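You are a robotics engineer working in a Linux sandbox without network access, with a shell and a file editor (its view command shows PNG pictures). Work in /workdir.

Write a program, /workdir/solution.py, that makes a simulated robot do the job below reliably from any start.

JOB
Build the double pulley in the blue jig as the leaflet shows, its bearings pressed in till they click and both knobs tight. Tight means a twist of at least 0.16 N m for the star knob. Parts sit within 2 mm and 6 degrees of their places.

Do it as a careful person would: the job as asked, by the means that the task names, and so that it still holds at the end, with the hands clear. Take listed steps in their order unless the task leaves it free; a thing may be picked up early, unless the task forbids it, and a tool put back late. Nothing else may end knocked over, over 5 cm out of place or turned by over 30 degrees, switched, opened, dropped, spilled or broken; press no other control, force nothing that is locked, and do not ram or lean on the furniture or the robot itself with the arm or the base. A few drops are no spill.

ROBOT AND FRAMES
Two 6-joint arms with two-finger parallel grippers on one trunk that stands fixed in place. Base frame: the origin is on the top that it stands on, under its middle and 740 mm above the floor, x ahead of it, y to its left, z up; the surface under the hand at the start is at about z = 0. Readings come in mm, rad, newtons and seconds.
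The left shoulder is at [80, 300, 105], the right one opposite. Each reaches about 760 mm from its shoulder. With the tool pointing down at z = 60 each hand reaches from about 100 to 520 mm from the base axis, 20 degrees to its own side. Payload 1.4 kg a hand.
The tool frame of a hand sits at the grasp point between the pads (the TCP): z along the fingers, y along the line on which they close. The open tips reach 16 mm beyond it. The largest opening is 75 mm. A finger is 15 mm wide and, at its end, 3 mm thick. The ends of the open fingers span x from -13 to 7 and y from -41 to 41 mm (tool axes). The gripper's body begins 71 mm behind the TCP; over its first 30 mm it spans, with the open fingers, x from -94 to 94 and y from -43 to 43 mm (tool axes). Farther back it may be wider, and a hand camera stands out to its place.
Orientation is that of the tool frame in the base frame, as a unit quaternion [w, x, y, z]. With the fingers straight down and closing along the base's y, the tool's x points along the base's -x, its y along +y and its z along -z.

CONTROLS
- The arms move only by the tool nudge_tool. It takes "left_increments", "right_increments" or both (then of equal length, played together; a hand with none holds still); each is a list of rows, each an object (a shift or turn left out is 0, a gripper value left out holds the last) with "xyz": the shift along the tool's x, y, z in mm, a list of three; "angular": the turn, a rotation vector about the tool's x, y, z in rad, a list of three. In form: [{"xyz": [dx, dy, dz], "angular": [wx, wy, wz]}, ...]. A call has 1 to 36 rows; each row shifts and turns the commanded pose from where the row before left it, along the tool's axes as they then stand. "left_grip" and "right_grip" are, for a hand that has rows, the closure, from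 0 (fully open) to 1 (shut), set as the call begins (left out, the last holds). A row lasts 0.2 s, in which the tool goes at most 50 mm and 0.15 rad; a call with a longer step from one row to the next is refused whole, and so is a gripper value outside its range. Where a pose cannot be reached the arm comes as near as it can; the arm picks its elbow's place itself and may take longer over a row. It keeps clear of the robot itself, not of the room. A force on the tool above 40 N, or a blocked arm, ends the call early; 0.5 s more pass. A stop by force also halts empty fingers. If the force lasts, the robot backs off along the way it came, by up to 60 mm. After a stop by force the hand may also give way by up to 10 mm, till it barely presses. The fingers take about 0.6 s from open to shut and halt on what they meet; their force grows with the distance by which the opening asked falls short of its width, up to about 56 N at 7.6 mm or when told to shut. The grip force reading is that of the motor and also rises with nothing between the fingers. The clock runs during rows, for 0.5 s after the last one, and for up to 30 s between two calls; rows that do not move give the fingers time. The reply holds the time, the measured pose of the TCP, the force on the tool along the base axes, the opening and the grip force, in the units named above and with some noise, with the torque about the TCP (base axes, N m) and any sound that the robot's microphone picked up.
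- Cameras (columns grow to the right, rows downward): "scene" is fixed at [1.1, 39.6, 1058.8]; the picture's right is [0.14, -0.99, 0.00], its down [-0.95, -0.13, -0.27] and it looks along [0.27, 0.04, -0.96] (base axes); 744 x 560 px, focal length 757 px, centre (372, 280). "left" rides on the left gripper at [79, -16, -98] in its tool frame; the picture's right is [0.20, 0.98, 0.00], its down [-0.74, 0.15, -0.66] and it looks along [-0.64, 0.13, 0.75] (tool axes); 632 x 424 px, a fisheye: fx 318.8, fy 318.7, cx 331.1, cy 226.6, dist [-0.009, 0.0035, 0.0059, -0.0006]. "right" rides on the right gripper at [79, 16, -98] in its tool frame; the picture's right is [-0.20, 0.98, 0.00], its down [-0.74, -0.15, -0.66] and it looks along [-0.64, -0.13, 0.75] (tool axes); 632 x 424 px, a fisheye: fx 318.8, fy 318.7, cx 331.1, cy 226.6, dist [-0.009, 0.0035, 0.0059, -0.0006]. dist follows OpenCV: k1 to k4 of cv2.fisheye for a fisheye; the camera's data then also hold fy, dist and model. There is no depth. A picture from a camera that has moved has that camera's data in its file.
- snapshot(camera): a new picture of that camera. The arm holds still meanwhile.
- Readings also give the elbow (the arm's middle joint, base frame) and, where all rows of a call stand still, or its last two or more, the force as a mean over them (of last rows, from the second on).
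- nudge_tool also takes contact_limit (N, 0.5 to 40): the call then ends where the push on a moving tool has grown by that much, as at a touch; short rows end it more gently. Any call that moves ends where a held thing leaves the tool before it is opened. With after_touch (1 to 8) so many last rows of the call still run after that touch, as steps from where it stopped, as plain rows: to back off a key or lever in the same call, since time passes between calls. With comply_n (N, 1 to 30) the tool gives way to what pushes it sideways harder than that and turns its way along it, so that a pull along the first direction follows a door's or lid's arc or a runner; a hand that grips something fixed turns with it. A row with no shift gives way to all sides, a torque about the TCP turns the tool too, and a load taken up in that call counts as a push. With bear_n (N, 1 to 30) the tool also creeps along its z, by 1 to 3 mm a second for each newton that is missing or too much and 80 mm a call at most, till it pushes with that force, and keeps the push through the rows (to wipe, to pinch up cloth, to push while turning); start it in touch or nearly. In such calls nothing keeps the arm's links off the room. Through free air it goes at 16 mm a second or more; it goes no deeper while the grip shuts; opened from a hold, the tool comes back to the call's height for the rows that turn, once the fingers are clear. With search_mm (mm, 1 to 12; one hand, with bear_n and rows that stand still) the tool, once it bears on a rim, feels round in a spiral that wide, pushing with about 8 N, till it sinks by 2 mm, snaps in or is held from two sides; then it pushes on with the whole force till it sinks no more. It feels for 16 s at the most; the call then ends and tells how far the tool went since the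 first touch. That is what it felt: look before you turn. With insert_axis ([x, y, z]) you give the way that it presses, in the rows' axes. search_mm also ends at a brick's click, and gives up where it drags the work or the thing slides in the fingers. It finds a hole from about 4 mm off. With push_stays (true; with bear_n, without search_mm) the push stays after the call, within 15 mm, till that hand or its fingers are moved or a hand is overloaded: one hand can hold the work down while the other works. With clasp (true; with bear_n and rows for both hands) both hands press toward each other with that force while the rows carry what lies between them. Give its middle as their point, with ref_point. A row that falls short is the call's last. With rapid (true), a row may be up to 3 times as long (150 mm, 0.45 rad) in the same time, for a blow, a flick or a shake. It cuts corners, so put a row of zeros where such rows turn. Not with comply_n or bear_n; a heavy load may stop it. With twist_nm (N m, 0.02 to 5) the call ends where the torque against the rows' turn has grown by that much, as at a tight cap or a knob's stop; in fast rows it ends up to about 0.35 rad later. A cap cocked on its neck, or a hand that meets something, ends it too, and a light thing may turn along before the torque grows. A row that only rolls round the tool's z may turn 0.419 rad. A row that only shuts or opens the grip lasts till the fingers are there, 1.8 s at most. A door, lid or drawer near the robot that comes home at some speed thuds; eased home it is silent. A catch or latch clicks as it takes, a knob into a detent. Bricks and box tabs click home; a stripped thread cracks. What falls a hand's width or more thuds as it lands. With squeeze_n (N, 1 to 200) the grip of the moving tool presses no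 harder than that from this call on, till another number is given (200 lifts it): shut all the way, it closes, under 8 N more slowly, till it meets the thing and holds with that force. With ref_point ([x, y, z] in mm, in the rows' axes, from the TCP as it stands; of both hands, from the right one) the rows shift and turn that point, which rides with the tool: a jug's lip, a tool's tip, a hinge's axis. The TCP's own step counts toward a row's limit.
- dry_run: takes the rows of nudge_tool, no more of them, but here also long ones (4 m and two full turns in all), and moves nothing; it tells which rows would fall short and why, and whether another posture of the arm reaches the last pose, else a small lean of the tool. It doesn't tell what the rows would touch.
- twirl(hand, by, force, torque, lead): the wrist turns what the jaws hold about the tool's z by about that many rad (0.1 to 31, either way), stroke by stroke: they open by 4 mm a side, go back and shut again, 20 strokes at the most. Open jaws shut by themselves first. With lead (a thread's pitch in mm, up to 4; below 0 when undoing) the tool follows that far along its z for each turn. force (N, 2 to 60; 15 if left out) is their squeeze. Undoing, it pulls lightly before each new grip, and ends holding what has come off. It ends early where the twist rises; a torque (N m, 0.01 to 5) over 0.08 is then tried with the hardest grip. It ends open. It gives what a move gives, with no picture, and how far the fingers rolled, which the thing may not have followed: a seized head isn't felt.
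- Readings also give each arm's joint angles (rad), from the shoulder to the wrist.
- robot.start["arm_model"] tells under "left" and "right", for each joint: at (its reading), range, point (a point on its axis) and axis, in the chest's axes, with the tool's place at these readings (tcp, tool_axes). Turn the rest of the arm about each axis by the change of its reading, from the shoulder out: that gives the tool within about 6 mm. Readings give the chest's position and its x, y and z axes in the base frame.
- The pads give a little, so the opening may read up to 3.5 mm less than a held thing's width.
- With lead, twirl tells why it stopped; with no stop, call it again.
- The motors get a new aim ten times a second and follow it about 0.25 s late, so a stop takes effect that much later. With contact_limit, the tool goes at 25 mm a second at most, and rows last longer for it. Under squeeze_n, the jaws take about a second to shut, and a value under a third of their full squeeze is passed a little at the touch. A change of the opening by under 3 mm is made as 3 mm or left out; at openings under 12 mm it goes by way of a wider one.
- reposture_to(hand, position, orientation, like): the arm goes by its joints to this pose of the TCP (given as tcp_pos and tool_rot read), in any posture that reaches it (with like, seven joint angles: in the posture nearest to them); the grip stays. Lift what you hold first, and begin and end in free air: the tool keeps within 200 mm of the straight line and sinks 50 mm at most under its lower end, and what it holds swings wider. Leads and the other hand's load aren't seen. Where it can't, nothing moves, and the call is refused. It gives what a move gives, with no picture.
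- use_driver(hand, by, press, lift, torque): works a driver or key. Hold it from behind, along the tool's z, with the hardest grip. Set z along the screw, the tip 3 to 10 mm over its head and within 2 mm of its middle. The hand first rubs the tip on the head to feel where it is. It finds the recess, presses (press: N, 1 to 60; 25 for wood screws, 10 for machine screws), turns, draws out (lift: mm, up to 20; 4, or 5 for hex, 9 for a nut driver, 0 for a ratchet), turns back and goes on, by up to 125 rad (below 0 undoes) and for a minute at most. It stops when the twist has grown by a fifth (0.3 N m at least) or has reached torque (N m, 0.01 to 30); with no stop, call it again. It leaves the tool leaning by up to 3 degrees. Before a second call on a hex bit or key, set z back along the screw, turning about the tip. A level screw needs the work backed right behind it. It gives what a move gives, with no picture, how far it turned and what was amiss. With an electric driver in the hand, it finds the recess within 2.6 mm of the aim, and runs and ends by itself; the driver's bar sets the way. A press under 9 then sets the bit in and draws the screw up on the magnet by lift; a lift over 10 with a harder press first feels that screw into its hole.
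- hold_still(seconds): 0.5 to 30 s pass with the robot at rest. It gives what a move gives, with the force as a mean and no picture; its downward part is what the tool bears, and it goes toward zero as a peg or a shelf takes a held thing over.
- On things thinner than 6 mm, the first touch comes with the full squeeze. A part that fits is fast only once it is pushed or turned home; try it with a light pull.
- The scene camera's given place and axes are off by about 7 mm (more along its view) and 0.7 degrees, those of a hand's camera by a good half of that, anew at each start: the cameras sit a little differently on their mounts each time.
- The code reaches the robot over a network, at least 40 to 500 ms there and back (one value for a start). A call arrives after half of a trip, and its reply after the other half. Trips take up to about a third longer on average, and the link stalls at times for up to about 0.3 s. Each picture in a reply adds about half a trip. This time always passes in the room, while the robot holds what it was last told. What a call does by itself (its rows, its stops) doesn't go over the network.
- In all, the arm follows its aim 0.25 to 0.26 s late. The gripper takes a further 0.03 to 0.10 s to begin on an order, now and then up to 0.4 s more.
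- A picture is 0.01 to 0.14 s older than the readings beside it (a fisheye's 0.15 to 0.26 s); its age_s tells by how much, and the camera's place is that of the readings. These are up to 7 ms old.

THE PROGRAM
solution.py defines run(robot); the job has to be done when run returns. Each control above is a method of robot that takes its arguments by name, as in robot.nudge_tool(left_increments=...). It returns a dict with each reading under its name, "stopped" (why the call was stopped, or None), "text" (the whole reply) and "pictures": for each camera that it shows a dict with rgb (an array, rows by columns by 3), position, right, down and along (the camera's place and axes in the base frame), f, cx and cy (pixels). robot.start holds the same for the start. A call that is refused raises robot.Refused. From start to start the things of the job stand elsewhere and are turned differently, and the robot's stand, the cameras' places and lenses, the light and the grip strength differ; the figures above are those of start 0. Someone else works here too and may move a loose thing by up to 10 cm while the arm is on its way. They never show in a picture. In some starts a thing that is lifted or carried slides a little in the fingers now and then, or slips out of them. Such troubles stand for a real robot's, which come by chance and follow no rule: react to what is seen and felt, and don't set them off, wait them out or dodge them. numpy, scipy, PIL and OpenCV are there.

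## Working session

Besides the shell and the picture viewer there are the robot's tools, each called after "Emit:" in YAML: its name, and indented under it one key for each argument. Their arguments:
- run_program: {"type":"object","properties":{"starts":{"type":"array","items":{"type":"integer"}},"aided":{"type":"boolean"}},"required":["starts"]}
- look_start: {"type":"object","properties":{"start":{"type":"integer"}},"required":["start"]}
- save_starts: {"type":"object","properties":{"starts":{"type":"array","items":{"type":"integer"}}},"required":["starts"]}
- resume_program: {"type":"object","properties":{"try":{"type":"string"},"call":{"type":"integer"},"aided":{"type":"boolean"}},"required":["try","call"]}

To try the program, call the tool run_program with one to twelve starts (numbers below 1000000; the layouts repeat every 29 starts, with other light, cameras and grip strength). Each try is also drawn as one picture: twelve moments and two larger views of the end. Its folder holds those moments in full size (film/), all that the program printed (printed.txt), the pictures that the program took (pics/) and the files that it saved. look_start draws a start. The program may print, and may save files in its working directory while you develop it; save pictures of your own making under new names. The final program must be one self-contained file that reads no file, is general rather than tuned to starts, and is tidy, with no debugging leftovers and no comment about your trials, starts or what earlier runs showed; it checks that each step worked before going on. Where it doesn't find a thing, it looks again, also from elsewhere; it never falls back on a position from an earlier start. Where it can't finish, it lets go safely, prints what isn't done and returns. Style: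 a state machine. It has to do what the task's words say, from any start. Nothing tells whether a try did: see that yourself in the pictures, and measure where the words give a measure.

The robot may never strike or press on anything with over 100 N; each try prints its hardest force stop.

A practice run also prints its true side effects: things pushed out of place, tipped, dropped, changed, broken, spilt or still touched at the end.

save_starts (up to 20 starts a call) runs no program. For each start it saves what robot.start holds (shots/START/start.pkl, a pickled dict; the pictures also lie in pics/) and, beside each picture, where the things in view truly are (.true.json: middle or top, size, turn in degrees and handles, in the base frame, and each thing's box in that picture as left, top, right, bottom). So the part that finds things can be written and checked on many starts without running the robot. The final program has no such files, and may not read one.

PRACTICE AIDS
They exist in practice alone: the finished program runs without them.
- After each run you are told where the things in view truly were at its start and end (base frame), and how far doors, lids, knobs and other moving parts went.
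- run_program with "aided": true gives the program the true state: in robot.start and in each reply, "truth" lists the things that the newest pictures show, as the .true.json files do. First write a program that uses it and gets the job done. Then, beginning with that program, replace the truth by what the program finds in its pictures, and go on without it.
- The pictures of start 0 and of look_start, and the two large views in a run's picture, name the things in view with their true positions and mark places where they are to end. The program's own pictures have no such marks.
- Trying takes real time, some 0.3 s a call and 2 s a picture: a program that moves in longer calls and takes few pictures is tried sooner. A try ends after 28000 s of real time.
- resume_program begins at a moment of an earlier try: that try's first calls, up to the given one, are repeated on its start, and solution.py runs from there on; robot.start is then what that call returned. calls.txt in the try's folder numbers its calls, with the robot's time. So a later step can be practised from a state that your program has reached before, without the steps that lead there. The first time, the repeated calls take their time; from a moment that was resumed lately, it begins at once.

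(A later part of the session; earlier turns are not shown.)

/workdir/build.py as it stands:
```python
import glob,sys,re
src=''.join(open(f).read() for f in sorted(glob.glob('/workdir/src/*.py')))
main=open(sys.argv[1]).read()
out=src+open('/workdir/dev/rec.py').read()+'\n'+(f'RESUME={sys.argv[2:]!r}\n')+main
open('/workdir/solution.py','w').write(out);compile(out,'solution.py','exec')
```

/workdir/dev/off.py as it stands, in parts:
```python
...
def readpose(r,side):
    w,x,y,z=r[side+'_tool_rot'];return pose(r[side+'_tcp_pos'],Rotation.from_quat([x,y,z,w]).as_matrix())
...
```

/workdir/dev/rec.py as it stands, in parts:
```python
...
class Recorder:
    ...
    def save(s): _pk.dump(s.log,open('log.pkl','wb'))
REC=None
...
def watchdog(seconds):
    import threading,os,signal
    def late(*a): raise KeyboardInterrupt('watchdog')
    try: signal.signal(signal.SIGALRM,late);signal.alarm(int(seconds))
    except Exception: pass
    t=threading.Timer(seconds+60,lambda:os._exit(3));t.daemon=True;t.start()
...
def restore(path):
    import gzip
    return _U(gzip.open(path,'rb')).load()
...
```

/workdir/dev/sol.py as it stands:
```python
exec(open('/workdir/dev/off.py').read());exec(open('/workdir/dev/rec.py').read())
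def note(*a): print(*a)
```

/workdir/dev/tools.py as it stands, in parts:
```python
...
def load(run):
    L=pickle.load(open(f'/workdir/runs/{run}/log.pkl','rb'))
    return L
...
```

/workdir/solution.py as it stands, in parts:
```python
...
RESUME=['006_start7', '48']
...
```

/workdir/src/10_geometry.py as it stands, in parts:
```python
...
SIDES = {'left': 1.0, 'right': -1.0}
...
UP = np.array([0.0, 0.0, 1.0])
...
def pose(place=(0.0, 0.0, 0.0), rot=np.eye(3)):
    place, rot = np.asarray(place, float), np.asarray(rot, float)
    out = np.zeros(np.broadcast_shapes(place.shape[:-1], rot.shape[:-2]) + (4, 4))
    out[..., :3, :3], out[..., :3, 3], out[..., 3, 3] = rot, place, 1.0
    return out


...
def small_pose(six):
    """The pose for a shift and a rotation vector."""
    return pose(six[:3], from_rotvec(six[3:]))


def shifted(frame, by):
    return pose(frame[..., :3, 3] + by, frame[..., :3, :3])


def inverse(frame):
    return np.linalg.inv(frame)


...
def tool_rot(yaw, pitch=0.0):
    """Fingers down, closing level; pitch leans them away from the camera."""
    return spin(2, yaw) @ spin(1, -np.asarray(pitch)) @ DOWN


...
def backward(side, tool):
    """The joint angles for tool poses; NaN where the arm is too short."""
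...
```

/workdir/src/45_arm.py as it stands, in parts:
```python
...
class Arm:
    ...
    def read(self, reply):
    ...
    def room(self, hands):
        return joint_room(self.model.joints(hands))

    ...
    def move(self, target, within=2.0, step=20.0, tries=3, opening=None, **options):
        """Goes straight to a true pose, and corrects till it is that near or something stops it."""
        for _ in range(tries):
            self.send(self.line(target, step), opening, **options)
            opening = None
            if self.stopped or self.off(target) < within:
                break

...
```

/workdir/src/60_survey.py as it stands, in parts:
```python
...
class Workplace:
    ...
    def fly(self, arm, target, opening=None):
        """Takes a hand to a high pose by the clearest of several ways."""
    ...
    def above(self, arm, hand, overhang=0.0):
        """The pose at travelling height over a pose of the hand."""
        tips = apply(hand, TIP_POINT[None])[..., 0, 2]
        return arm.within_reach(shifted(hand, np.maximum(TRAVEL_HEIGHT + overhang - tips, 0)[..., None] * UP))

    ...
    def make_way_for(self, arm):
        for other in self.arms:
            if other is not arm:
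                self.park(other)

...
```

```bash
cd /workdir && grep -v '] fly' runs/008_start7/notes.txt | cut -c1-330
```

```text
[48] DO axle bolt 0 left [0.45 1.11 0.1   inf] [443.25 344.35]
[50] look_at axle bolt 0.89 0.68 [ 0.04 -1.04 -0.04] 2.57
[51] near off [0.62 0.16 0.39]
[52] look_at axle bolt 0.84 0.62 [ 0.43 -0.25 -0.27] 0.59
[54] grasp off [ 0.32  0.06 -0.42] [-2.4 -1.2  0. ]
[55] gripped 8.5 34.6 [ 0.45  0.07 -0.31] [-1.3 -0.5  0.5]
[57] in hand 0.49 0.47 [ 0.78 -0.13 -0.17] [-0.05  0.05 -1.05] [-0.46 -0.16 32.75] 8.5 [('axle b', [372.0, -89.0, 26.0], [0.0, 51.0], 115.0, 0), ('axle b', [444.0, 354.0, 110.0], [84.0, 136.0], 106.0, 0)]
[57] CHECKPOINT picked
[60] in hand 0.84 0.74 [-0.04  0.02 -0.09] [-0.05 -0.22  0.  ] [-0.51 -0.15 32.84] 8.5 [('axle b', [372.0, -89.0, 26.0], [0.0, 51.0], 115.0, 0), ('axle b', [328.0, 166.0, 47.0], [21.0, 72.0], 90.0, 0)]
[60] jig [15 16  6 19] [ 0.58 -0.28 -0.1 ] [-0.    0.15 -0.03]
[60] miss [ 0.12 -0.19  6.85] [ 0.08 -0.32  0.04]
[65] in hand 0.8 0.75 [-0.09  0.02  0.  ] [-0.02 -0.06  0.02] [-0.45 -0.14 32.84] 8.5 [('axle b', [372.0, -89.0, 26.0], [0.0, 51.0], 115.0, 0), ('axle b', [328.0, 166.0, 41.0], [16.0, 67.0], 90.0, 0)]
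[65] jig [15 16  6 19] [ 0.05 -0.77  0.03] [ 0.02  0.13 -0.11]
[65] miss [0.03 0.   1.55] [ 0.   -0.15 -0.15]
[67] down 10.4 [-0.26 -0.08 -0.1 ] [-1.3  0.8  0. ] None
[68]   robot: nudge_tool stopped in row 1 (left hand): the force on the tool changed by as much as was asked; the commanded pose now lies on the row's line, as far along as the tool got stopped in row 1 (left hand): the force on the tool changed by as much as was asked; the commanded pose now lies on the row's line, as far along
[68] down 8.6 [-0.21 -0.16  1.51] [-0.6  1.2  1.6] stopped in row 1 (left hand): the force on the tool changed by as much as was asked; the commanded pose now lies on the row's line, as far along as the tool got
[69] [('axle b', [372.0, -89.0, 26.0], [0.0, 51.0], 115.0, 0), ('axle b', [328.0, 166.0, 36.0], [10.0, 62.0], 90.0, 0)]
[72] jig [18 16  5 22] [-0.22 -0.79  0.47] [-0.08  0.08 -0.08]
[72] placed 0.96 [ 0.16 39.8   9.75] [('axle b', [372.0, -89.0, 26.0], [0.0, 51.0], 115.0, 0), ('axle b', [328.0, 165.0, 36.0], [10.0, 61.0], 90.0, 0)]
[72] CHECKPOINT placed
[72] DO axle bolt 1 right [0.45 0.2 ] [347.44 -96.61]
[75] look_at axle bolt 0.93 0.85 [ 1.38  0.93 -0.14] 0.29
[76] near off [0.17 0.18 0.57]
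[77] look_at axle bolt 0.89 0.78 [-0.58 -0.01 -0.33] -0.14
[80] grasp off [-0.24  0.56 -0.13] [-0.3 -1.2 -0.3]
[81] gripped 8.5 37.1 [-0.18  0.51  0.31] [-0.7 -1.1 -0.3]
[83] in hand 1.0 0.92 [ 0.26  0.06 -0.15] [ 0.09 -0.09 -0.12] [ 4.57  0.1  33.74] 8.5 [('axle b', [372.0, -89.0, 109.0], [83.0, 134.0], 115.0, 0), ('axle b', [328.0, 165.0, 36.0], [10.0, 61.0], 90.0, 0)]
[83] CHECKPOINT picked
[86] in hand 1.0 0.98 [-0.06 -0.03 -0.12] [-0.01 -0.05 -0.02] [ 4.64  0.07 33.85] 8.5 [('axle b', [328.0, 87.0, 45.0], [19.0, 71.0], 151.0, 1), ('axle b', [328.0, 165.0, 36.0], [10.0, 61.0], 90.0, 0)]
[86] jig [17 24 24 10] [ 0.5  -0.    0.04] [0.33 0.26 0.03]
[86] miss [-0.07  0.5   5.07] [-0.12  0.53  0.21]
[91] in hand 1.0 0.98 [ 0.04  0.03 -0.02] [-0.   -0.07  0.17] [ 4.58  0.1  33.88] 8.5 [('axle b', [330.0, 85.0, 43.0], [17.0, 69.0], 150.0, 1), ('axle b', [328.0, 165.0, 36.0], [10.0, 61.0], 90.0, 0)]
[91] jig [19 24 24 10] [0.14 0.57 0.88] [0.38 0.29 0.08]
[91] miss [ 1.43 -0.5   3.52] [-0.08 -0.31  0.13]
[96] in hand 1.0 0.97 [-0.03  0.02 -0.01] [ 0.01 -0.01 -0.1 ] [ 4.6   0.12 33.88] 8.5 [('axle b', [329.0, 86.0, 40.0], [15.0, 66.0], 150.0, 1), ('axle b', [328.0, 165.0, 36.0], [10.0, 61.0], 90.0, 0)]
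[96] jig [17 24 24 10] [-0.73  0.81  0.74] [0.35 0.23 0.09]
[96] miss [0.25 0.01 0.84] [ 0.02 -0.34 -0.22]
[98] down 10.4 [-0.65 -0.5   0.71] [-0.6 -1.2  1.1] None
[99]   robot: nudge_tool stopped in row 1 (right hand): the force on the tool changed by as much as was asked; the commanded pose now lies on the row's line, as far along as the tool got stopped in row 1 (right hand): the force on the tool changed by as much as was asked; the commanded pose now lies on the row's line, as far alo
[99] down 8.6 [-0.51 -0.68  2.12] [-1.8 -2.9  0.3] stopped in row 1 (right hand): the force on the tool changed by as much as was asked; the commanded pose now lies on the row's line, as far along as the tool got
[100] [('axle b', [328.0, 86.0, 36.0], [11.0, 62.0], 150.0, 1), ('axle b', [328.0, 165.0, 36.0], [10.0, 61.0], 90.0, 0)]
[103] jig [19 22 20 16] [-1.03  1.04 -0.45] [0.2  0.25 0.12]
[103] placed 0.95 [ -0.01 -40.1    9.67] [('axle b', [328.0, 85.0, 36.0], [10.0, 61.0], 150.0, 0), ('axle b', [328.0, 165.0, 36.0], [10.0, 61.0], 90.0, 0)]
[103] CHECKPOINT placed
[103] DO side plate 0 left [0.5 inf 0.5 inf] [223.44 386.98]
[106] look_at side plate 1.0 0.83 [1.07 0.38 0.7 ] -0.3
[107] near off [-0.18 -0.04  0.07]
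[108] look_at side plate 1.0 0.76 [0.1  0.21 0.03] 0.02
[110] grasp off [-0.22 -0.23 -0.55] [0.4 0.4 0.6]
[111] gripped 55.8 18.3 [ 0.26  0.21 -0.41] [ 0.2 -0.4 -0.2]
[113] in hand 0.96 0.79 [ 0.43 -0.18  0.77] [-0.03  1.04 -0.08] [-0.24 -0.18 12.68] 55.8 [('side p', [220.0, 385.0, 86.0], [84.0, 87.0], -72.0, 0), ('side p', [306.0, 414.0, 18.0], [16.0, 19.0], -72.0, 0)]
[113] CHECKPOINT picked
[116] in hand 1.0 0.85 [ 0.03 -0.04 -0.07] [-0.07 -0.23 -0.  ] [-0.28 -0.22 12.75] 55.8 [('side p', [326.0, 125.0, 67.0], [64.0, 69.0], -90.0, 1), ('side p', [306.0, 414.0, 18.0], [16.0, 19.0], -72.0, 0)]
[116] jig [ 0 13  0  5] [0.78 0.   0.07] [ 0. -0. -0.]
[116] miss [-1.44  0.89  5.52] [ 0.12 -0.33  0.41]
[121] in hand 0.96 0.83 [ 0.03  0.   -0.04] [-0.01  0.04  0.04] [-0.31 -0.21 12.8 ] 55.8 [('side p', [328.0, 124.0, 63.0], [61.0, 65.0], -90.0, 0), ('side p', [306.0, 414.0, 18.0], [16.0, 19.0], -72.0, 0)]
[121] jig [ 0 14  0  5] [ 0.37 -0.    0.28] [-0.01 -0.   -0.16]
[121] miss [ 0.82 -0.4   1.72] [0.04 0.13 0.02]
[126] in hand 0.94 0.83 [ 0.02 -0.    0.06] [-0.01  0.02 -0.02] [-0.33 -0.22 12.74] 55.8 [('side p', [326.0, 125.0, 63.0], [61.0, 65.0], -90.0, 1), ('side p', [306.0, 414.0, 18.0], [16.0, 19.0], -72.0, 0)]
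[126] jig [ 0 13  0  5] [ 0.3  -0.    0.72] [ 0.03 -0.01 -0.1 ]
[126] miss [-1.15  0.49  1.67] [ 0.1  -0.13 -0.22]
[131] in hand 0.94 0.81 [ 0.01  0.01 -0.02] [-0.02  0.03  0.03] [-0.34 -0.21 12.77] 55.8 [('side p', [328.0, 125.0, 64.0], [62.0, 66.0], -90.0, 0), ('side p', [306.0, 414.0, 18.0], [16.0, 19.0], -72.0, 0)]
[131] jig [ 0 13  0  5] [ 0.58 -0.    0.31] [ 0.   -0.   -0.07]
[131] miss [0.26 0.16 2.63] [0.01 0.16 0.05]
[133] down 55.1 [-0.03  0.29 -0.59] [ 2.2 -1.  -0.7] None
[135] down 15.0 [-0.28  0.34  0.46] [-2.8  0.9  1.3] None
[136] [('side p', [327.0, 125.0, 18.0], [16.0, 20.0], -90.0, 0), ('side p', [306.0, 414.0, 18.0], [16.0, 19.0], -72.0, 0)]
[139] jig [ 0 14 24 24] [ 0.12 -0.23  0.95] [-0.    0.13 -0.01]
[139] placed 0.84 [-0.76  0.29 16.26] [('side p', [327.0, 125.0, 18.0], [16.0, 19.0], -90.0, 0), ('side p', [306.0, 414.0, 18.0], [16.0, 19.0], -72.0, 0)]
[139] CHECKPOINT placed
[139] DO flanged bush 0 left [0.   1.25 0.4  1.64] [175.95  37.49]
[141] look_at flanged bush 0.96 0.89 [ 0.04 -0.   -0.05] 0.0
[142] near off [-0.26  0.84  0.61]
[143] look_at flanged bush 0.82 0.75 [ 0.99 -0.07 -0.28] 0.0
[146] grasp off [ 0.03 -0.48 -0.33] [ 0.2 -0.1 -1.2]
[147] gripped 25.5 16.1 [-0.6   0.39  0.52] [ 0.9 -0.8  0.7]
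[149] in hand 0.62 0.54 [ 0.26 -0.05 -0.42] [ 0.04 -0.35] [-0.28 -0.05 19.59] 25.5 [('flange', [443.0, 134.0, 5.0], [0.0, 9.0], 16.0, 0), ('flange', [191.0, 33.0, 87.0], [83.0, 92.0], 49.0, 0)]
[149] CHECKPOINT picked
[152] in hand 0.63 0.55 [-0.1   0.09 -0.02] [ 0.   -0.08] [-0.19  0.05 19.61] 25.5 [('flange', [443.0, 134.0, 5.0], [0.0, 9.0], 16.0, 0), ('flange', [325.0, 165.0, 72.0], [68.0, 77.0], 46.0, 0)]
[152] jig [24 24 24 17] [ 0.18 -0.7   0.06] [-0.11  0.4   0.02]
[152] miss [-1.57  0.42  6.19] [-0.09 -0.75 -0.12]
[157] in hand 0.61 0.56 [-0.03 -0.02 -0.06] [-0.  -0.1] [-0.17  0.02 19.67] 25.5 [('flange', [443.0, 134.0, 5.0], [0.0, 9.0], 16.0, 0), ('flange', [327.0, 164.0, 68.0], [63.0, 72.0], 46.0, 1)]
[157] jig [24 24 24 16] [-0.02 -0.76 -0.11] [-0.08  0.47 -0.12]
[157] miss [-0.   -0.51  1.49] [-0.1  -0.24  0.21]
[162] in hand 0.68 0.59 [-0.03 -0.03  0.02] [ 0.01 -0.13] [-0.16 -0.01 19.65] 25.5 [('flange', [443.0, 134.0, 5.0], [0.0, 9.0], 16.0, 0), ('flange', [326.0, 164.0, 67.0], [62.0, 72.0], 46.0, 1)]
[162] jig [24 24 24 16] [ 0.59 -0.29  0.17] [-0.09  0.43  0.05]
[162] miss [-1.06 -0.89  1.12] [ 0.05  0.11 -0.36]
[167] in hand 0.63 0.53 [ 0.15  0.09 -0.06] [0.   0.02] [-0.31  0.08 19.71] 25.5 [('flange', [443.0, 134.0, 5.0], [0.0, 9.0], 16.0, 0), ('flange', [328.0, 164.0, 67.0], [63.0, 72.0], 46.0, 1)]
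[167] jig [24 24 24 16] [ 0.58 -0.47  0.21] [-0.09  0.37  0.04]
[167] miss [ 0.96 -0.48  1.33] [ 0.04 -0.14 -0.02]
[173] down 55.1 [-0.18  0.63 -0.38] [ 3.6 -2.1  0.8] None
[175] down 18.0 [-0.31  0.11 -0.88] [ 1.6 -0.9  0.1] None
[176] [('flange', [443.0, 134.0, 5.0], [0.0, 9.0], 16.0, 0), ('flange', [327.0, 165.0, 24.0], [20.0, 29.0], 46.0, 0)]
[179] jig [24 24 24 17] [-0.35 -0.59  0.55] [-0.05  0.38  0.02]
[179] placed 0.0 [ 0.  40.  17.5] [('flange', [443.0, 134.0, 5.0], [0.0, 9.0], 16.0, 0), ('flange', [327.0, 165.0, 86.0], [81.0, 90.0], 46.0, 0)]
[179] CHECKPOINT placed
[179] DO flanged bush 1 left [0.4  1.64] [432.17 121.68]
[181] look_at flanged bush 0.95 0.8 [ 0.27  1.31 -0.26] 0.0
[182] near off [-0.92 -0.38  0.3 ]
[183] look_at flanged bush 0.8 0.69 [ 0.6   0.06 -0.63] 0.0
[184] grasp off [ 0.22 -0.04 -0.17] [ 0.4 -0.4  0. ]
[185] gripped 25.2 16.3 [-0.57  1.14 -1.59] [0.  0.  0.2]
[186]   robot: nudge_tool stopped in row 3 (left hand): the held thing left the tool; the commanded pose is now the measured one stopped in row 3 (left hand): the held thing left the tool; the commanded pose is now the measured one
```

```bash
cd /workdir && cat > tmp/fine.py <<'E'
exec(open('/workdir/dev/sol.py').read())
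def moves(run):
    L=load(run);last=L[0]['reply']
    if 'left_tcp_pos' not in last: last=None
    for e in L[1:]:
        if e['name']!='nudge_tool': continue
        r=e['reply']
        for s in SIDES:
            rows=e['kw'].get(s+'_increments')
            if rows and last is not None:
                T0=readpose(last,s);T=T0.copy()
                for w in rows: T=T@small_pose(np.r_[w.get('xyz',[0,0,0]),w.get('angular',[0,0,0])])
                yield e,s,T0,T,readpose(r,s),len(rows),r['t']-last['t']
        last=r
if __name__=='__main__':
  for e,s,T0,T,T1,n,dt in moves(sys.argv[1]):
    if int(sys.argv[2])<=e['n']<=int(sys.argv[3]):
        j0,j,j1=[backward(s,x) for x in (T0,T,T1)]
        print(e['n'],s[0],n,'%.1f'%dt,'cmd',T[:3,3]-T0[:3,3],'err',T1[:3,3]-T[:3,3],'| dj',((j-j0)*1e3).round(0).astype(int),'ej',((j1-j)*1e3).round(1))
E
python tmp/fine.py 008_start7 58 176
```

```text
58 l 9 3.1 cmd [-116.08 -188.35    3.36] err [-0.12  1.35 -1.16] | dj [-561 -401  540 -134    0  280] ej [ 3.9  0.8  4.  -1.9 -0.3 -5.7]
59 l 4 1.5 cmd [ -0.29  -1.2  -67.44] err [ 0.49 -1.    1.84] | dj [  -4   37  227 -267    0    6] ej [-2.2  1.5 -9.3  8.1 -0.6  0.4]
61 l 1 1.4 cmd [ 0.55  1.26 -4.79] err [ 0.15  0.44 -0.91] | dj [  6  10   9 -14  -3  -3] ej [ 2.   0.5  3.3 -3.9 -0.5  1. ]
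62 l 1 0.9 cmd [-0.68 -1.47  0.91] err [-0.12  0.37 -0.61] | dj [-6  0 -3  4  1 -1] ej [ 0.8  0.   2.4 -1.4  1.   4.1]
63 l 1 0.9 cmd [ 0.12 -0.37  0.61] err [ 0.28 -0.43  0.09] | dj [-1  0 -2  1 -1 -4] ej [-2.3  1.  -2.1  0.5  2.3  0.8]
64 l 1 1.0 cmd [ 0.25  1.46 -0.09] err [-0.55 -0.66 -0.31] | dj [ 6 -1  2 -1 -2 -1] ej [-3.3 -1.6  2.9 -3.1  0.7 -2. ]
66 l 2 1.5 cmd [ 0.11  0.22 -5.5 ] err [-0.01 -0.12  1.4 ] | dj [  1   8  13 -19  -1   2] ej [ 0.8 -3.7 -1.1  2.7 -1.9  2.3]
67 l 1 0.9 cmd [-0.52 -0.91 -1.4 ] err [ 0.02  0.41 -0.1 ] | dj [-5  4  1 -3  2 -2] ej [ 2.9 -0.7  1.8 -1.6 -3.1 -2.5]
68 l 1 1.3 cmd [-0.03 -0.4  -1.69] err [0.13 0.4  1.49] | dj [-3  3  3 -5  3  2] ej [ 3.2 -4.7 -0.1  1.5 -3.5 -2.5]
70 l 1 1.5 cmd [0. 0. 0.] err [0.1 0.1 0.1] | dj [0 0 0 0 0 0] ej [-0.3  0.9 -1.6  2.   1.6  2.2]
71 l 4 1.5 cmd [ 0.3  -0.1  55.69] err [ 0.2   0.1  -1.79] | dj [   0  -43 -174  217    0    0] ej [ 1.1  2.5  4.5 -5.7 -1.3 -1.2]
73 l 10 3.6 cmd [-67.38 210.46  61.12] err [ 0.78 -1.36  1.68] | dj [  704  -248    17   226     5 -1018] ej [-8.6  2.3 -8.8  7.1  3.3  6. ]
74 r 11 3.2 cmd [ 68.63 279.86 -54.26] err [-1.23 -0.66  1.16] | dj [ 882  278 -142 -332  -31 -159] ej [ 0.9 -2.7 -0.9  6.7 -2.  -2.8]
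76 r 4 1.8 cmd [  3.09   1.19 -50.77] err [0.21 0.11 0.57] | dj [  -2   31  160 -194    3    7] ej [ 0.4  1.  -3.7  3.2 -0.8  0.9]
78 r 3 2.0 cmd [ -0.76  -0.24 -20.88] err [ 1.06 -0.76 -1.02] | dj [  0  16  63 -79   0  -4] ej [-4.5  2.1  1.3 -4.3  4.2  5.5]
79 r 1 0.9 cmd [-1.53  1.46  1.02] err [ 0.73  0.04 -1.22] | dj [ 7 -2 -1  4 -4 -5] ej [-2.3  2.7  1.2 -4.9  3.4  1.5]
80 r 1 0.9 cmd [-0.73 -0.04  1.22] err [-0.27  0.54 -0.12] | dj [ 2 -3 -1  5 -3 -2] ej [ 3.   1.6 -1.8  1.5 -2.9  0.8]
81 r 1 2.3 cmd [0. 0. 0.] err [-0.2  0.5  0.3] | dj [0 0 0 0 0 0] ej [ 0.7 -3.9  4.4 -4.8 -0.3 -7. ]
82 r 5 1.8 cmd [ 0.49 -0.58 83.14] err [ 0.21  0.18 -0.24] | dj [  -2  -38 -280  318    0    0] ej [-0.2  3.  -3.2  2.   1.2  2.2]
84 r 8 2.9 cmd [-41.22 171.85   5.21] err [ 0.72 -1.35  0.99] | dj [ 369  440 -719  239   50  247] ej [-0.5 -7.7  9.9 -4.6 -8.8 -7.4]
85 r 5 1.7 cmd [ -0.46   1.79 -68.16] err [0.16 1.01 0.06] | dj [   2   -5  282 -234    6    7] ej [ -0.5  16.2 -28.9  20.5   5.4   5.4]
87 r 1 1.3 cmd [ 1.36 -1.75 -3.13] err [-0.66 -0.05 -0.87] | dj [ -6 -17  43 -35   3  -2] ej [ 1.2 -3.3  9.3 -6.6 -0.2 -0.2]
88 r 1 1.0 cmd [0.66 0.05 0.87] err [-0.86 -0.55 -1.77] | dj [-1  3 -9  7  0  0] ej [ 0.7 -3.8 13.6 -8.5  0.8  2. ]
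89 r 1 0.9 cmd [0.86 0.55 1.77] err [-0.06  0.45  0.13] | dj [ -1   4 -14   9  -1  -2] ej [ 0.7 -5.1  8.5 -8.5  0.   0.2]
90 r 1 0.9 cmd [ 0.06 -0.45 -0.13] err [ 1.04 -0.05  2.33] | dj [-1  5 -8  8  0  0] ej [-1.9 -3.1 -3.7  1.9  0.4  1.8]
92 r 1 1.6 cmd [-2.87  1.63 -1.5 ] err [ 0.37 -1.33 -0.9 ] | dj [ 7  6 -4  4  0 -5] ej [-2.   2.  -0.1  3.2 -0.1  2. ]
93 r 1 0.9 cmd [-0.37  1.33  0.9 ] err [0.27 0.27 1.  ] | dj [ 2 -2  0 -3  0 -2] ej [ -0.3   5.6 -13.8  10.6   0.6   1.1]
94 r 1 1.0 cmd [-0.27 -0.27 -1.  ] err [-0.03  0.47 -0.3 ] | dj [  0  -6  14 -11  -1  -1] ej [  1.1   6.4 -10.1   6.8  -1.5  -0.1]
95 r 1 0.9 cmd [ 1.58 -1.56  0.3 ] err [-0.88  0.26 -1.3 ] | dj [-5 -6 10 -7  1  0] ej [  2.   -9.8  22.4 -18.5  -1.1  -3.3]
97 r 1 1.3 cmd [-1.57  1.15 -4.81] err [-0.33 -0.55  1.61] | dj [ 5  8  5 -7  0  3] ej [-0.9 -0.3 -5.9  8.5  1.4 -3.1]
98 r 1 0.9 cmd [ 0.33  0.55 -1.61] err [-0.63 -0.55  0.71] | dj [ 1  0  6 -8 -1  3] ej [ 0.3 -0.2 -2.6  5.8 -0.6 -4. ]
99 r 1 1.4 cmd [ 0.62  0.56 -2.51] err [-0.42 -0.76  2.11] | dj [  0   0  10 -13   1   4] ej [ 0.1 -3.  -3.2  7.4 -1.2 -1.1]
101 r 1 1.5 cmd [0. 0. 0.] err [ 0.6  2.  -0.9] | dj [0 0 0 0 0 0] ej [  1.5  11.  -15.6   4.8  -0.1   0.3]
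102 r 5 1.7 cmd [ 0.78 -0.54 55.63] err [ 0.82 -0.36  0.17] | dj [  -2   54 -320  266    0    0] ej [-2.4 -3.9  6.4 -5.3  1.5  0.7]
104 r 17 5.2 cmd [ -30.   -455.06   57.84] err [-0.3  -0.54  0.16] | dj [-1255  -767   914    59   -21   -91] ej [-0.1 -3.8  2.8 -2.8 -2.   5.4]
105 l 17 4.3 cmd [-36.85  10.86 -58.87] err [ 0.15 -0.46 -0.03] | dj [ -112  -311   473  -164    -4 -1541] ej [-4.5  2.3 -1.  -0.6  2.  12.3]
107 l 4 1.9 cmd [  0.65   0.85 -53.46] err [-0.35  0.25  0.06] | dj [   6   34  193 -228   -2  -19] ej [-0.  -0.9  0.7  1.3  1.9 -4.3]
109 l 3 1.8 cmd [  0.09   0.23 -19.86] err [-0.59 -0.23  1.16] | dj [  3  29  64 -94  -2   4] ej [-2.3 -4.5 -1.6  7.3  1.9 -4.2]
110 l 1 1.0 cmd [ 0.59  0.23 -1.16] err [-0.19 -0.23 -0.54] | dj [ 2  5  2 -7 -2  4] ej [-2.2 -4.7  5.6 -5.4  1.3  2.9]
111 l 1 2.1 cmd [0. 0. 0.] err [ 0.2  0.2 -0.4] | dj [0 0 0 0 0 0] ej [ 6.7 10.7 -6.5  3.7 -6.3 -2.3]
112 l 5 1.7 cmd [ 0.86 -0.14 69.  ] err [ 0.24 -0.16 -0.6 ] | dj [  -2  -60 -242  302    0    0] ej [-2.4 -0.7  3.  -4.4  1.3  4.4]
114 l 11 3.6 cmd [ 106.56 -260.35    7.71] err [ 0.34 -0.65  0.59] | dj [-925  627 -628  -18   -6  607] ej [ 1.2  0.9 -4.2  2.4 -4.9 -5.9]
115 l 3 1.4 cmd [ -0.47   0.75 -27.74] err [-1.03  0.35  0.64] | dj [  -1   10   98 -108    5    6] ej [-1.2 -6.9  6.2 -3.   1.   6.4]
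117 l 1 1.3 cmd [ 1.48 -0.86 -3.48] err [-0.68  0.06  0.28] | dj [-1 13 -1 -6  3 -6] ej [ 0.2 -3.4  2.8 -0.8 -2.6  1.1]
118 l 1 0.9 cmd [ 0.68 -0.06 -0.28] err [-0.08 -0.34 -1.72] | dj [ 0  3 -3  1  3 -1] ej [ 0.2  2.3  3.8 -5.4 -2.3 -0.3]
119 l 1 0.9 cmd [0.08 0.34 1.72] err [ 0.52 -0.04  0.08] | dj [ 0 -2 -4  5  2  0] ej [-0.   1.5 -2.1  0.7  1.6 -1.5]
120 l 1 1.0 cmd [-0.51  0.04 -0.08] err [ 0.41 -0.34 -0.02] | dj [ 0 -2  2 -1 -2  1] ej [-1.   1.8 -2.   0.3  1.6 -1.8]
122 l 1 1.2 cmd [-0.84  0.38  0.27] err [-0.26 -0.48 -0.27] | dj [ 0 -4  4 -1 -2 -1] ej [-2.6  1.4 -0.4 -0.2  2.3  3. ]
123 l 1 1.0 cmd [0.95 1.52 0.27] err [-0.35 -0.32  0.33] | dj [ 7 -1  0  0 -2 -3] ej [-2.4  0.5 -1.6  2.   2.3  3.1]
124 l 1 0.9 cmd [ 0.35  0.32 -0.33] err [0.65 0.58 0.03] | dj [ 2 -1  2 -2 -2 -3] ej [ 3.5  2.1 -3.   2.3 -1.8 -1.3]
125 l 1 0.9 cmd [-1.33 -1.62 -0.03] err [-1.27  0.42  0.03] | dj [-7 -2  3 -2  2  1] ej [-1.4 -7.6  9.4 -4.6 -0.3 -0.8]
127 l 1 1.4 cmd [1.89 0.6  0.35] err [ 0.61 -1.   -0.35] | dj [  5   7 -11   6   1   3] ej [-1.1  5.4 -5.5  1.3 -0.2  0.6]
128 l 1 0.9 cmd [-0.62  1.    0.35] err [ 0.82 -0.5  -0.25] | dj [ 1 -5  5 -1  0  0] ej [ 1.5  5.1 -5.8  2.1 -2.2 -0.8]
129 l 1 0.9 cmd [-1.5  -0.54  0.25] err [-1.1   0.54 -0.35] | dj [-5 -5  6 -2  2  1] ej [-2.9 -4.1  7.2 -2.6  3.9 -0.8]
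130 l 1 1.0 cmd [1.79 0.5  0.35] err [0.51 0.2  0.25] | dj [ 7  4 -7  3 -4  1] ej [ 0.6  1.9 -3.1  2.1  1.8  0.3]
132 l 2 1.5 cmd [-0.28 -0.13 -6.61] err [0.08 0.93 1.41] | dj [  0   2  23 -27  -2  -1] ej [ 3.3 -0.7 -4.9  7.9 -1.8 -1.2]
133 l 1 0.9 cmd [-0.75 -1.98 -1.41] err [-0.05  0.28 -0.59] | dj [-7  1  5 -8  2  1] ej [ 0.6 -2.3  5.2 -4.9 -0.3 -1.5]
134 l 8 2.4 cmd [ -0.07  -0.18 -39.25] err [-0.83 -0.52  1.45] | dj [  -1   42  106 -147    0    1] ej [-2.4 -8.2  4.3 -1.9 -0.7  1.6]
135 l 1 0.9 cmd [ 1.5   1.57 -1.45] err [-0.3   0.33  0.45] | dj [ 6  8 -4  2  1 -1] ej [ 0.1 -0.1 -1.6  4.   0.2  0.5]
137 l 1 1.4 cmd [0. 0. 0.] err [0.5 0.5 0.2] | dj [0 0 0 0 0 0] ej [ 3.1  0.4 -1.6  1.5 -2.  -1.6]
138 l 4 1.6 cmd [-0.08 -0.73 70.15] err [ 0.08 -2.47 -1.55] | dj [  -2  -55 -214  269    0    0] ej [-5.5  6.2 -1.8 -4.9  0.1  4.7]
140 l 17 5.6 cmd [-140.22  -87.13    6.75] err [ 1.22  1.63 -1.05] | dj [-301 -104  107   13    7 1923] ej [ 2.1  1.5  1.6  0.7  7.1 -4.6]
142 l 4 1.9 cmd [ -1.38  -1.32 -63.18] err [-0.72  0.62  0.58] | dj [  -2   48  200 -252   -7    4] ej [ 0.4 -6.2  5.3 -1.1 -1.8  3.3]
144 l 3 2.0 cmd [  2.2   -0.34 -20.68] err [-0.1  -0.06  0.68] | dj [  4  36  43 -77   2  -6] ej [ 1.  -3.1  1.2  0.3 -1.8  4.6]
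145 l 1 0.9 cmd [-0.93 -0.45 -0.68] err [ 0.73 -0.05 -0.82] | dj [-5  3 -1  0  2 -5] ej [-0.4  8.8 -7.7  5.6  3.8 -2.2]
146 l 1 0.9 cmd [-0.73  0.06  0.82] err [ 0.73 -0.16 -0.32] | dj [ 0 -9  8 -6 -4  2] ej [ 2.   2.5 -1.7 -0.8 -0.7 -2.3]
147 l 1 1.5 cmd [0. 0. 0.] err [-0.7  0.3  0.5] | dj [0 0 0 0 0 0] ej [-0.3 -5.5  5.  -2.7 -2.2 -1.7]
148 l 5 1.8 cmd [ 0.17 -0.37 82.37] err [-0.07 -1.43  0.13] | dj [   0  -76 -245  322    0    0] ej [-2.8  4.  -5.3  0.7  0.   1.2]
150 l 8 2.9 cmd [135.98 131.96   5.09] err [ 0.12  1.34 -0.29] | dj [ 574   85 -124   49    0 -625] ej [ 3.2 -1.8  3.3 -1.4  2.8  3.1]
151 l 3 1.4 cmd [ -0.26  -1.28 -23.46] err [-1.24 -0.82  1.16] | dj [ -3  10  81 -91  -3  -3] ej [-3.5 -8.8  5.7 -2.7 -1.3 -0.2]
153 l 1 1.3 cmd [ 2.31  0.7  -4.1 ] err [-0.01  1.1   0.  ] | dj [ 7 21 -8  0 -4 -1] ej [ 3.8  2.4 -2.2  3.9 -2.8 -7.9]
154 l 1 0.9 cmd [-0.52 -2.12 -0.  ] err [ 0.62  0.32 -0.1 ] | dj [-8 -2  2 -4  3  8] ej [ 1.4  4.5 -4.9  3.3 -0.2 -3.5]
155 l 1 1.0 cmd [-0.62 -0.32  0.1 ] err [-0.48 -0.08 -0.4 ] | dj [-1 -4  5 -3  0  3] ej [-0.9 -2.4  4.5 -3.   1.3  5. ]
156 l 1 0.9 cmd [1.01 1.1  0.4 ] err [-0.21 -0.9  -0.6 ] | dj [ 5  2 -4  3 -1 -5] ej [-2.4 -0.5  2.8 -4.  -0.6  2.4]
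158 l 1 1.3 cmd [0.24 0.83 0.52] err [ 0.56 -0.23  0.58] | dj [ 2  4 -6  7  0 -5] ej [ 0.2 -4.3  2.1 -4.2  0.8  4.2]
159 l 1 1.0 cmd [-0.56  0.23 -0.58] err [-0.24  0.47 -0.32] | dj [ 0  4 -2  4 -1 -4] ej [ 1.8 -0.2  1.9 -0.6 -2.1 -3.6]
160 l 1 0.9 cmd [-0.28 -1.49  0.32] err [0.48 0.19 0.68] | dj [-6  0 -2  1  2  3] ej [-1.4  4.6 -8.4  7.7  5.2  1.7]
161 l 1 0.9 cmd [ 0.04  0.83 -0.68] err [-0.54 -0.53 -0.62] | dj [ 5 -5  8 -8 -5 -1] ej [-2.   2.9 -0.6  1.3 -1.  -1.8]
163 l 1 1.4 cmd [1.04 1.06 0.88] err [-0.34 -0.86  0.02] | dj [ 5 -1 -3  1  0  2] ej [-2.8  2.2 -2.5  2.5  0.   2.4]
164 l 1 0.9 cmd [ 0.34  0.85 -0.02] err [0.66 0.15 0.22] | dj [ 3 -2  2 -2  0 -2] ej [ 2.1  1.4 -2.7  0.9 -1.1  1.3]
165 l 1 0.9 cmd [-1.19 -1.19 -0.22] err [-0.11  1.19 -0.38] | dj [-6 -1  3 -1  1 -1] ej [ 3.   0.1  1.7  0.4  0.  -3.8]
166 l 1 0.9 cmd [ 0.11 -1.18  0.38] err [ 0.69 -0.72 -0.58] | dj [-3  0 -2  0  0  4] ej [-2.3  0.6  0.8 -4.8  2.2  1.8]
168 l 1 1.4 cmd [-0.41  1.48  0.66] err [ 0.11 -0.68 -0.16] | dj [ 5 -2  1  3 -2 -1] ej [-3.1 -0.1  0.3 -2.2  1.7 -1.1]
169 l 1 0.9 cmd [-0.11  0.68  0.16] err [0.31 0.02 0.44] | dj [ 3  0  0  2 -2  1] ej [ 0.9 -1.9  0.3 -1.1 -0.1  2.9]
170 l 1 1.0 cmd [-0.84 -1.06 -0.44] err [0.14 1.16 0.14] | dj [-5  2  0  1  0 -3] ej [ 4.4  1.4 -1.7  3.2 -2.3 -5. ]
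171 l 1 0.9 cmd [-0.13 -1.15 -0.14] err [-0.47 -0.15  0.14] | dj [-4 -1  2 -3  2  5] ej [-0.7  1.9 -2.3  4.  -0.5  0.3]
172 l 2 1.1 cmd [ 0.92  1.19 -6.11] err [-0.02 -0.39  0.61] | dj [  5   2  22 -27   1   0] ej [-3.1 -4.9  2.7 -3.4  3.2 -1.1]
173 l 1 1.0 cmd [ 0.02  0.39 -0.61] err [-0.22  0.61 -0.39] | dj [ 3  5 -3  3 -3  1] ej [ 0.9 -1.5  3.4 -1.9  1.  -1.1]
174 l 8 2.3 cmd [ -0.69  -1.64 -36.51] err [ 0.19 -0.46 -0.39] | dj [  -5   34  105 -139   -1    2] ej [-0.2  3.  -2.1  1.   0.2  7.8]
175 l 1 1.0 cmd [-0.19  0.45  0.39] err [-0.11  0.45 -0.89] | dj [ 0 -3  2 -1  0 -8] ej [ 1.1 -2.2  6.2 -6.5 -0.2 -1.7]
```

```bash
cd /workdir && cat > tmp/fine2.py <<'E'
exec(open('/workdir/tmp/fine.py').read().split("if __name__")[0])
C={}
for e,s,T0,T,T1,n,dt in moves(sys.argv[1]):
    if s not in C: C[s]=T0.copy()
    c0=C[s];C[s]=C[s]@inverse(T0)@T
    if e['reply']['stopped']: C[s]=T1.copy();print('stop')
    if int(sys.argv[2])<=e['n']<=int(sys.argv[3]):
        j0,j,j1=[backward(s,x) for x in (c0,C[s],T1)]
        print(e['n'],s[0],n,'cmd',C[s][:3,3]-c0[:3,3],'M-C',T1[:3,3]-C[s][:3,3],'| dj',((j-j0)*1e3).round(0).astype(int),'ej',((j1-j)*1e3).round(1))
E
python tmp/fine2.py 008_start7 104 176
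```

```text
stop
stop
104 r 17 cmd [ -30.11 -454.88   59.17] M-C [ 1.22  0.94 -1.89] | dj [-1261  -759   892    70   -22   -86] ej [  4.6  -0.6   7.7 -10.5   0.9   1. ]
105 l 17 cmd [-36.62  10.59 -59.06] M-C [ 0.49 -1.75  0.94] | dj [ -110  -311   473  -164    -4 -1543] ej [-16.7   5.   -5.7   4.2   6.9  23.6]
107 l 4 cmd [  0.93   0.55 -53.46] M-C [-0.14 -1.2   1.  ] | dj [   4   36  192 -229   -2  -16] ej [-14.7   2.8  -4.4   6.2   8.9  17.2]
109 l 3 cmd [  0.22   0.09 -19.86] M-C [-0.86 -1.29  2.16] | dj [  2  29  63 -94  -2   5] ej [-16.   -2.4  -5.7  13.9  10.8  12. ]
110 l 1 cmd [ 0.6   0.23 -1.15] M-C [-1.06 -1.51  1.61] | dj [ 2  5  2 -7 -2  4] ej [-18.1  -7.2   0.    8.5  12.2  14.8]
111 l 1 cmd [ 0.  0. -0.] M-C [-0.86 -1.31  1.21] | dj [0 0 0 0 0 0] ej [-11.4   3.4  -6.5  12.2   5.9  12.5]
112 l 5 cmd [ 0.13  0.08 69.  ] M-C [ 0.11 -1.7   0.61] | dj [   0  -64 -240  304    0   -2] ej [-16.    6.5  -5.4   6.    7.2  19.1]
114 l 11 cmd [ 105.66 -260.64    9.93] M-C [ 1.35 -2.05 -1.02] | dj [-941  617 -619  -20    3  622] ej [  0.9  17.5 -18.2   9.8  -6.7  -2.4]
115 l 3 cmd [ -0.16   0.74 -27.75] M-C [ 0.02 -1.69 -0.38] | dj [  -1   11   97 -108    5    5] ej [ -0.8   9.5 -11.    6.8  -5.7   4.4]
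117 l 1 cmd [ 1.5  -0.86 -3.47] M-C [-0.69 -1.63 -0.11] | dj [-1 13 -1 -6  3 -6] ej [-0.5  6.  -8.1  6.1 -8.3  5.5]
118 l 1 cmd [ 0.68 -0.06 -0.27] M-C [-0.77 -1.96 -1.84] | dj [ 0  3 -3  1  3 -1] ej [ -0.3   8.3  -4.4   0.7 -10.6   5.2]
119 l 1 cmd [0.06 0.33 1.72] M-C [-0.23 -1.99 -1.76] | dj [ 0 -2 -4  5  2  0] ej [-0.3  9.8 -6.4  1.4 -8.9  3.6]
120 l 1 cmd [-0.51  0.04 -0.08] M-C [ 0.18 -2.33 -1.78] | dj [ 0 -2  2 -1 -2  1] ej [-1.3 11.6 -8.5  1.8 -7.3  1.9]
122 l 1 cmd [-0.84  0.38  0.26] M-C [-0.08 -2.81 -2.04] | dj [ 0 -4  4 -1 -2 -1] ej [-4.  13.1 -8.8  1.5 -5.   4.8]
123 l 1 cmd [0.95 1.52 0.27] M-C [-0.42 -3.13 -1.71] | dj [ 7 -1  0  0 -2 -3] ej [ -6.4  13.5 -10.4   3.5  -2.7   8. ]
124 l 1 cmd [ 0.35  0.32 -0.33] M-C [ 0.23 -2.55 -1.68] | dj [ 2  0  2 -2 -2 -3] ej [ -2.9  15.6 -13.3   5.8  -4.5   6.7]
125 l 1 cmd [-1.33 -1.62 -0.04] M-C [-1.04 -2.14 -1.63] | dj [-7 -2  3 -2  2  1] ej [-4.3  8.  -4.   1.2 -4.8  5.9]
127 l 1 cmd [1.88 0.6  0.37] M-C [-0.42 -3.14 -2.  ] | dj [  5   7 -11   6   1   3] ej [-5.4 13.4 -9.5  2.4 -4.9  6.5]
128 l 1 cmd [-0.63  1.01  0.35] M-C [ 0.4  -3.64 -2.24] | dj [ 1 -5  5 -1  0  0] ej [ -3.9  18.5 -15.2   4.5  -7.1   5.8]
129 l 1 cmd [-1.5  -0.54  0.24] M-C [-0.7  -3.1  -2.58] | dj [-5 -5  6 -2  2  1] ej [-6.8 14.5 -7.9  1.9 -3.3  4.9]
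130 l 1 cmd [1.78 0.51 0.37] M-C [-0.18 -2.91 -2.35] | dj [ 7  4 -7  3 -4  1] ej [ -6.3  16.3 -11.    4.   -1.4   5.3]
132 l 2 cmd [-0.23 -0.17 -6.61] M-C [-0.15 -1.95 -0.94] | dj [  0   3  23 -27  -2  -1] ej [ -3.   15.5 -15.8  11.9  -3.2   4.1]
133 l 1 cmd [-0.74 -1.99 -1.4 ] M-C [-0.21 -1.66 -1.54] | dj [-7  1  5 -8  2  1] ej [ -2.4  13.2 -10.6   7.   -3.6   2.6]
134 l 8 cmd [  0.31  -0.31 -39.25] M-C [-1.42 -2.05 -0.08] | dj [   0   43  105 -147    0    1] ej [-5.2  4.  -5.4  5.3 -4.3  4.6]
135 l 1 cmd [ 1.51  1.57 -1.44] M-C [-1.73 -1.72  0.36] | dj [ 6  8 -4  2  1 -1] ej [-5.1  4.  -6.9  9.2 -4.   5.1]
137 l 1 cmd [ 0. -0.  0.] M-C [-1.23 -1.22  0.56] | dj [0 0 0 0 0 0] ej [-1.9  4.3 -8.5 10.8 -6.1  3.4]
138 l 4 cmd [-0.71 -0.78 70.14] M-C [-0.52 -3.65 -0.99] | dj [  -3  -57 -211  268    0    1] ej [ -6.2  13.3 -13.4   6.2  -6.    6.8]
140 l 17 cmd [-140.31  -87.07    5.46] M-C [ 0.79 -2.08 -0.74] | dj [-303 -105  110   13    9 1926] ej [ -1.4  16.  -14.9   6.9  -0.6  -0.5]
142 l 4 cmd [ -1.07  -1.72 -63.18] M-C [-0.24 -1.06 -0.16] | dj [  -2   50  199 -252   -7    4] ej [-1.1  8.1 -8.4  6.2 -2.4  2.9]
144 l 3 cmd [  2.31  -0.42 -20.67] M-C [-0.45 -1.04  0.51] | dj [  4  36  42 -77   2  -6] ej [-0.3  4.5 -6.8  6.6 -4.1  7.6]
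145 l 1 cmd [-0.93 -0.44 -0.69] M-C [ 0.28 -1.1  -0.3 ] | dj [-5  3 -1  0  2 -5] ej [ -0.6  13.3 -14.6  12.3  -0.4   5.4]
146 l 1 cmd [-0.73  0.07  0.81] M-C [ 1.01 -1.28 -0.61] | dj [ 0 -9  8 -6 -4  2] ej [  1.3  15.8 -16.3  11.4  -1.    3.1]
147 l 1 cmd [ 0.  0. -0.] M-C [ 0.31 -0.98 -0.11] | dj [0 0 0 0 0 0] ej [  1.   10.2 -11.3   8.7  -3.3   1.4]
148 l 5 cmd [-0.41  0.   82.37] M-C [ 0.83 -2.78  0.02] | dj [  -1  -79 -243  323    0    1] ej [ -0.9  16.9 -18.8   8.9  -3.3   1.7]
150 l 8 cmd [136.04 131.88   5.47] M-C [ 0.88 -1.36 -0.65] | dj [ 580   87 -128   49   -4 -630] ej [ -3.7  12.2 -11.8   7.4   3.9  10.8]
151 l 3 cmd [ -0.13  -1.44 -23.46] M-C [-0.48 -2.02  0.51] | dj [ -3  11  80 -91  -3  -3] ej [-6.9  2.8 -5.4  4.6  2.6 10.2]
153 l 1 cmd [ 2.31  0.68 -4.1 ] M-C [-0.5  -0.9   0.51] | dj [ 7 21 -8  0 -4 -1] ej [-3.   5.  -7.4  8.5 -0.3  2.2]
154 l 1 cmd [-0.52 -2.12 -0.  ] M-C [ 0.12 -0.58  0.41] | dj [-8 -2  2 -4  3  8] ej [ -1.5   9.5 -12.4  11.8  -0.6  -1.3]
155 l 1 cmd [-0.62 -0.32  0.09] M-C [-0.37 -0.66  0.02] | dj [-1 -4  5 -3  0  3] ej [-2.4  7.1 -7.9  8.8  0.7  3.7]
156 l 1 cmd [1.01 1.1  0.4 ] M-C [-0.57 -1.56 -0.58] | dj [ 5  2 -5  3 -1 -5] ej [-4.8  6.5 -5.   4.8  0.1  6.1]
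158 l 1 cmd [0.24 0.83 0.52] M-C [-0.01 -1.79  0.  ] | dj [ 2  4 -6  7  0 -5] ej [-4.6  2.2 -2.9  0.6  0.9 10.2]
159 l 1 cmd [-0.56  0.24 -0.58] M-C [-0.25 -1.33 -0.32] | dj [ 0  4 -2  4 -1 -4] ej [-2.8  2.  -1.1  0.  -1.3  6.6]
160 l 1 cmd [-0.29 -1.49  0.32] M-C [ 0.24 -1.14  0.36] | dj [-6  0 -2  1  2  3] ej [-4.2  6.7 -9.5  7.8  3.9  8.3]
161 l 1 cmd [ 0.04  0.83 -0.68] M-C [-0.3  -1.67 -0.26] | dj [ 5 -5  8 -8 -5 -2] ej [ -6.3   9.5 -10.    9.    3.    6.5]
163 l 1 cmd [1.03 1.06 0.88] M-C [-0.64 -2.53 -0.23] | dj [ 5 -1 -3  1  0  2] ej [ -9.1  11.7 -12.5  11.5   3.    8.9]
164 l 1 cmd [ 0.34  0.85 -0.03] M-C [ 0.03 -2.38 -0.01] | dj [ 3 -2  2 -2  0 -2] ej [ -7.   13.  -15.1  12.4   2.   10.2]
165 l 1 cmd [-1.19 -1.19 -0.23] M-C [-0.08 -1.19 -0.38] | dj [-6 -1  3 -1  1 -1] ej [ -4.   13.2 -13.5  12.8   2.    6.4]
166 l 1 cmd [ 0.11 -1.18  0.39] M-C [ 0.61 -1.92 -0.97] | dj [-3  0 -2  0  0  4] ej [ -6.2  13.9 -12.8   8.    4.1   8.2]
168 l 1 cmd [-0.41  1.49  0.65] M-C [ 0.72 -2.61 -1.12] | dj [ 5 -2  1  4 -2 -1] ej [ -9.4  13.8 -12.5   5.7   5.9   7.1]
169 l 1 cmd [-0.11  0.68  0.16] M-C [ 1.04 -2.59 -0.68] | dj [ 3  0  0  2 -2  1] ej [ -8.4  11.8 -12.1   4.6   5.7  10. ]
170 l 1 cmd [-0.84 -1.06 -0.43] M-C [ 1.17 -1.43 -0.55] | dj [-5  2  0  1  0 -3] ej [ -4.   13.3 -13.9   7.9   3.3   5. ]
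171 l 1 cmd [-0.13 -1.15 -0.13] M-C [ 0.71 -1.58 -0.41] | dj [-4 -1  2 -3  2  5] ej [ -4.7  15.2 -16.2  12.    2.8   5.2]
172 l 2 cmd [ 0.98  1.14 -6.11] M-C [ 0.63 -1.92  0.2 ] | dj [  5   2  22 -27   0   0] ej [ -7.9  10.  -13.2   8.5   6.    4.1]
173 l 1 cmd [ 0.02  0.38 -0.62] M-C [ 0.41 -1.3  -0.18] | dj [ 3  5 -3  3 -3  1] ej [-7.   8.5 -9.8  6.6  7.   3. ]
174 l 8 cmd [ -0.6   -1.96 -36.5 ] M-C [ 0.51 -1.45 -0.59] | dj [  -6   35  104 -139   -1    2] ej [ -6.4  10.7 -11.2   7.6   7.2  10.1]
175 l 1 cmd [-0.19  0.45  0.38] M-C [ 0.4  -1.   -1.47] | dj [ 0 -3  2 -1  0 -8] ej [-5.3  8.5 -4.9  1.1  7.   8.4]
stop
```

```bash
cd /workdir && cat > tmp/m3.py <<'E'
def run(robot):
    global REC
    watchdog(600);robot=REC=Recorder(robot,int(RESUME[1]))
    try:
        w=restore(f'/workdir/runs/{RESUME[0]}/ck_{RESUME[1]}.pkl');w.__class__=Handling
        arm=w.arms[0];w.make_way_for(arm)
        w.fly(arm,w.above(arm,w.room.jig@pose((0,40,50),tool_rot(0.0))))
        arm.move(shifted(arm.hand,-10*UP),5)
        def step(d,rows=1,still=0,label=''):
            p=arm.tool.copy();j=arm.joints
            r=robot.nudge_tool(left_increments=[{'xyz':(arm.tool[:3,:3].T@np.array(d)/rows).tolist()}]*rows+[{}]*still);arm.read(r)
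            note(label,np.array(d),arm.tool[:3,3]-p[:3,3],((arm.joints-j)*1e3).round(1),r['t'])
        for k in range(6): step([0,0,0.],label='zero')
        for k in range(3):
            p=arm.tool.copy();arm.read(robot.hold_still(seconds=1));note('hold',arm.tool[:3,3]-p[:3,3])
        for ax in range(3):
            for sg in (1,-1):
                for k in range(10): step(np.eye(3)[ax]*.3*sg)
        for k in range(4):
            step([2*(-1)**k,0,0.]);step([0,0,0.],label='zero');step([0,0,0.],label='zero')
        for k in range(4):
            step([0,2*(-1)**k,0.],4);step([0,0,0.],label='zero');step([0,0,0.],label='zero')
    except BaseException: print(_tb.format_exc()[-600:])
    robot.save()
E
python build.py tmp/m3.py 006_start7 48
```

```text
(no output)
```

Emit:
resume_program:
  try: "006_start7"
  call: 48

```text
start 7: the program ran to its end; ended at 196 s after 95 calls; force stops 0; side effects: none; picture: runs/009_start7/film.png
truly, at the start (base frame, mm): side plate middle [221.0, 386.0, 18.0], turned -72.0 degrees; side plate middle [306.0, 414.0, 18.0], turned -72.0 degrees; axle bolt middle [372.0, -89.0, 26.0], turned 115.0 degrees; flanged bush middle [443.0, 134.0, 5.0], turned 16.0 degrees; pulley wheel middle [411.0, -166.0, 8.0], turned -83.0 degrees; spacer middle [320.0, -96.0, 4.0], turned 98.0 degrees; washer middle [297.0, -283.0, 17.0], turned -70.0 degrees; axle bolt middle [443.0, 355.0, 26.0], turned 105.0 degrees; flanged bush middle [192.0, 35.0, 5.0], turned 49.0 degrees; pulley wheel middle [204.0, 214.0, 8.0], turned -153.0 degrees; spacer middle [119.0, 26.0, 4.0], turned -2.0 degrees; washer middle [346.0, -265.0, 17.0], turned -70.0 degrees; ball bearing middle [213.0, -176.0, 5.0], turned -11.0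 degrees; star knob middle [152.0, 116.0, 11.0], turned -7.0 degrees; ball bearing middle [571.0, -105.0, 5.0], turned -59.0 degrees; star knob middle [336.0, -29.0, 11.0], turned -115.0 degrees
truly, at the end (base frame, mm): side plate middle [221.0, 386.0, 18.0], turned -72.0 degrees; side plate middle [306.0, 414.0, 18.0], turned -72.0 degrees; axle bolt middle [372.0, -89.0, 26.0], turned 115.0 degrees; pulley wheel middle [411.0, -166.0, 8.0], turned -83.0 degrees; spacer middle [320.0, -96.0, 4.0], turned 98.0 degrees; washer middle [297.0, -283.0, 17.0], turned -70.0 degrees; axle bolt middle [443.0, 355.0, 26.0], turned 105.0 degrees; flanged bush middle [192.0, 35.0, 5.0], turned 49.0 degrees; pulley wheel middle [204.0, 214.0, 8.0], turned -153.0 degrees; spacer middle [119.0, 26.0, 4.0], turned -2.0 degrees; washer middle [346.0, -265.0, 17.0], turned -70.0 degrees; ball bearing middle [213.0, -176.0, 5.0], turned -11.0 degrees; star knob middle [152.0, 116.0, 11.0], turned -7.0 degrees; ball bearing middle [571.0, -105.0, 5.0], turned -59.0 degrees; star knob middle [336.0, -29.0, 11.0], turned -115.0 degrees; washer pegs middle [322.0, -274.0, 10.0], turned -70.0 degrees
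```

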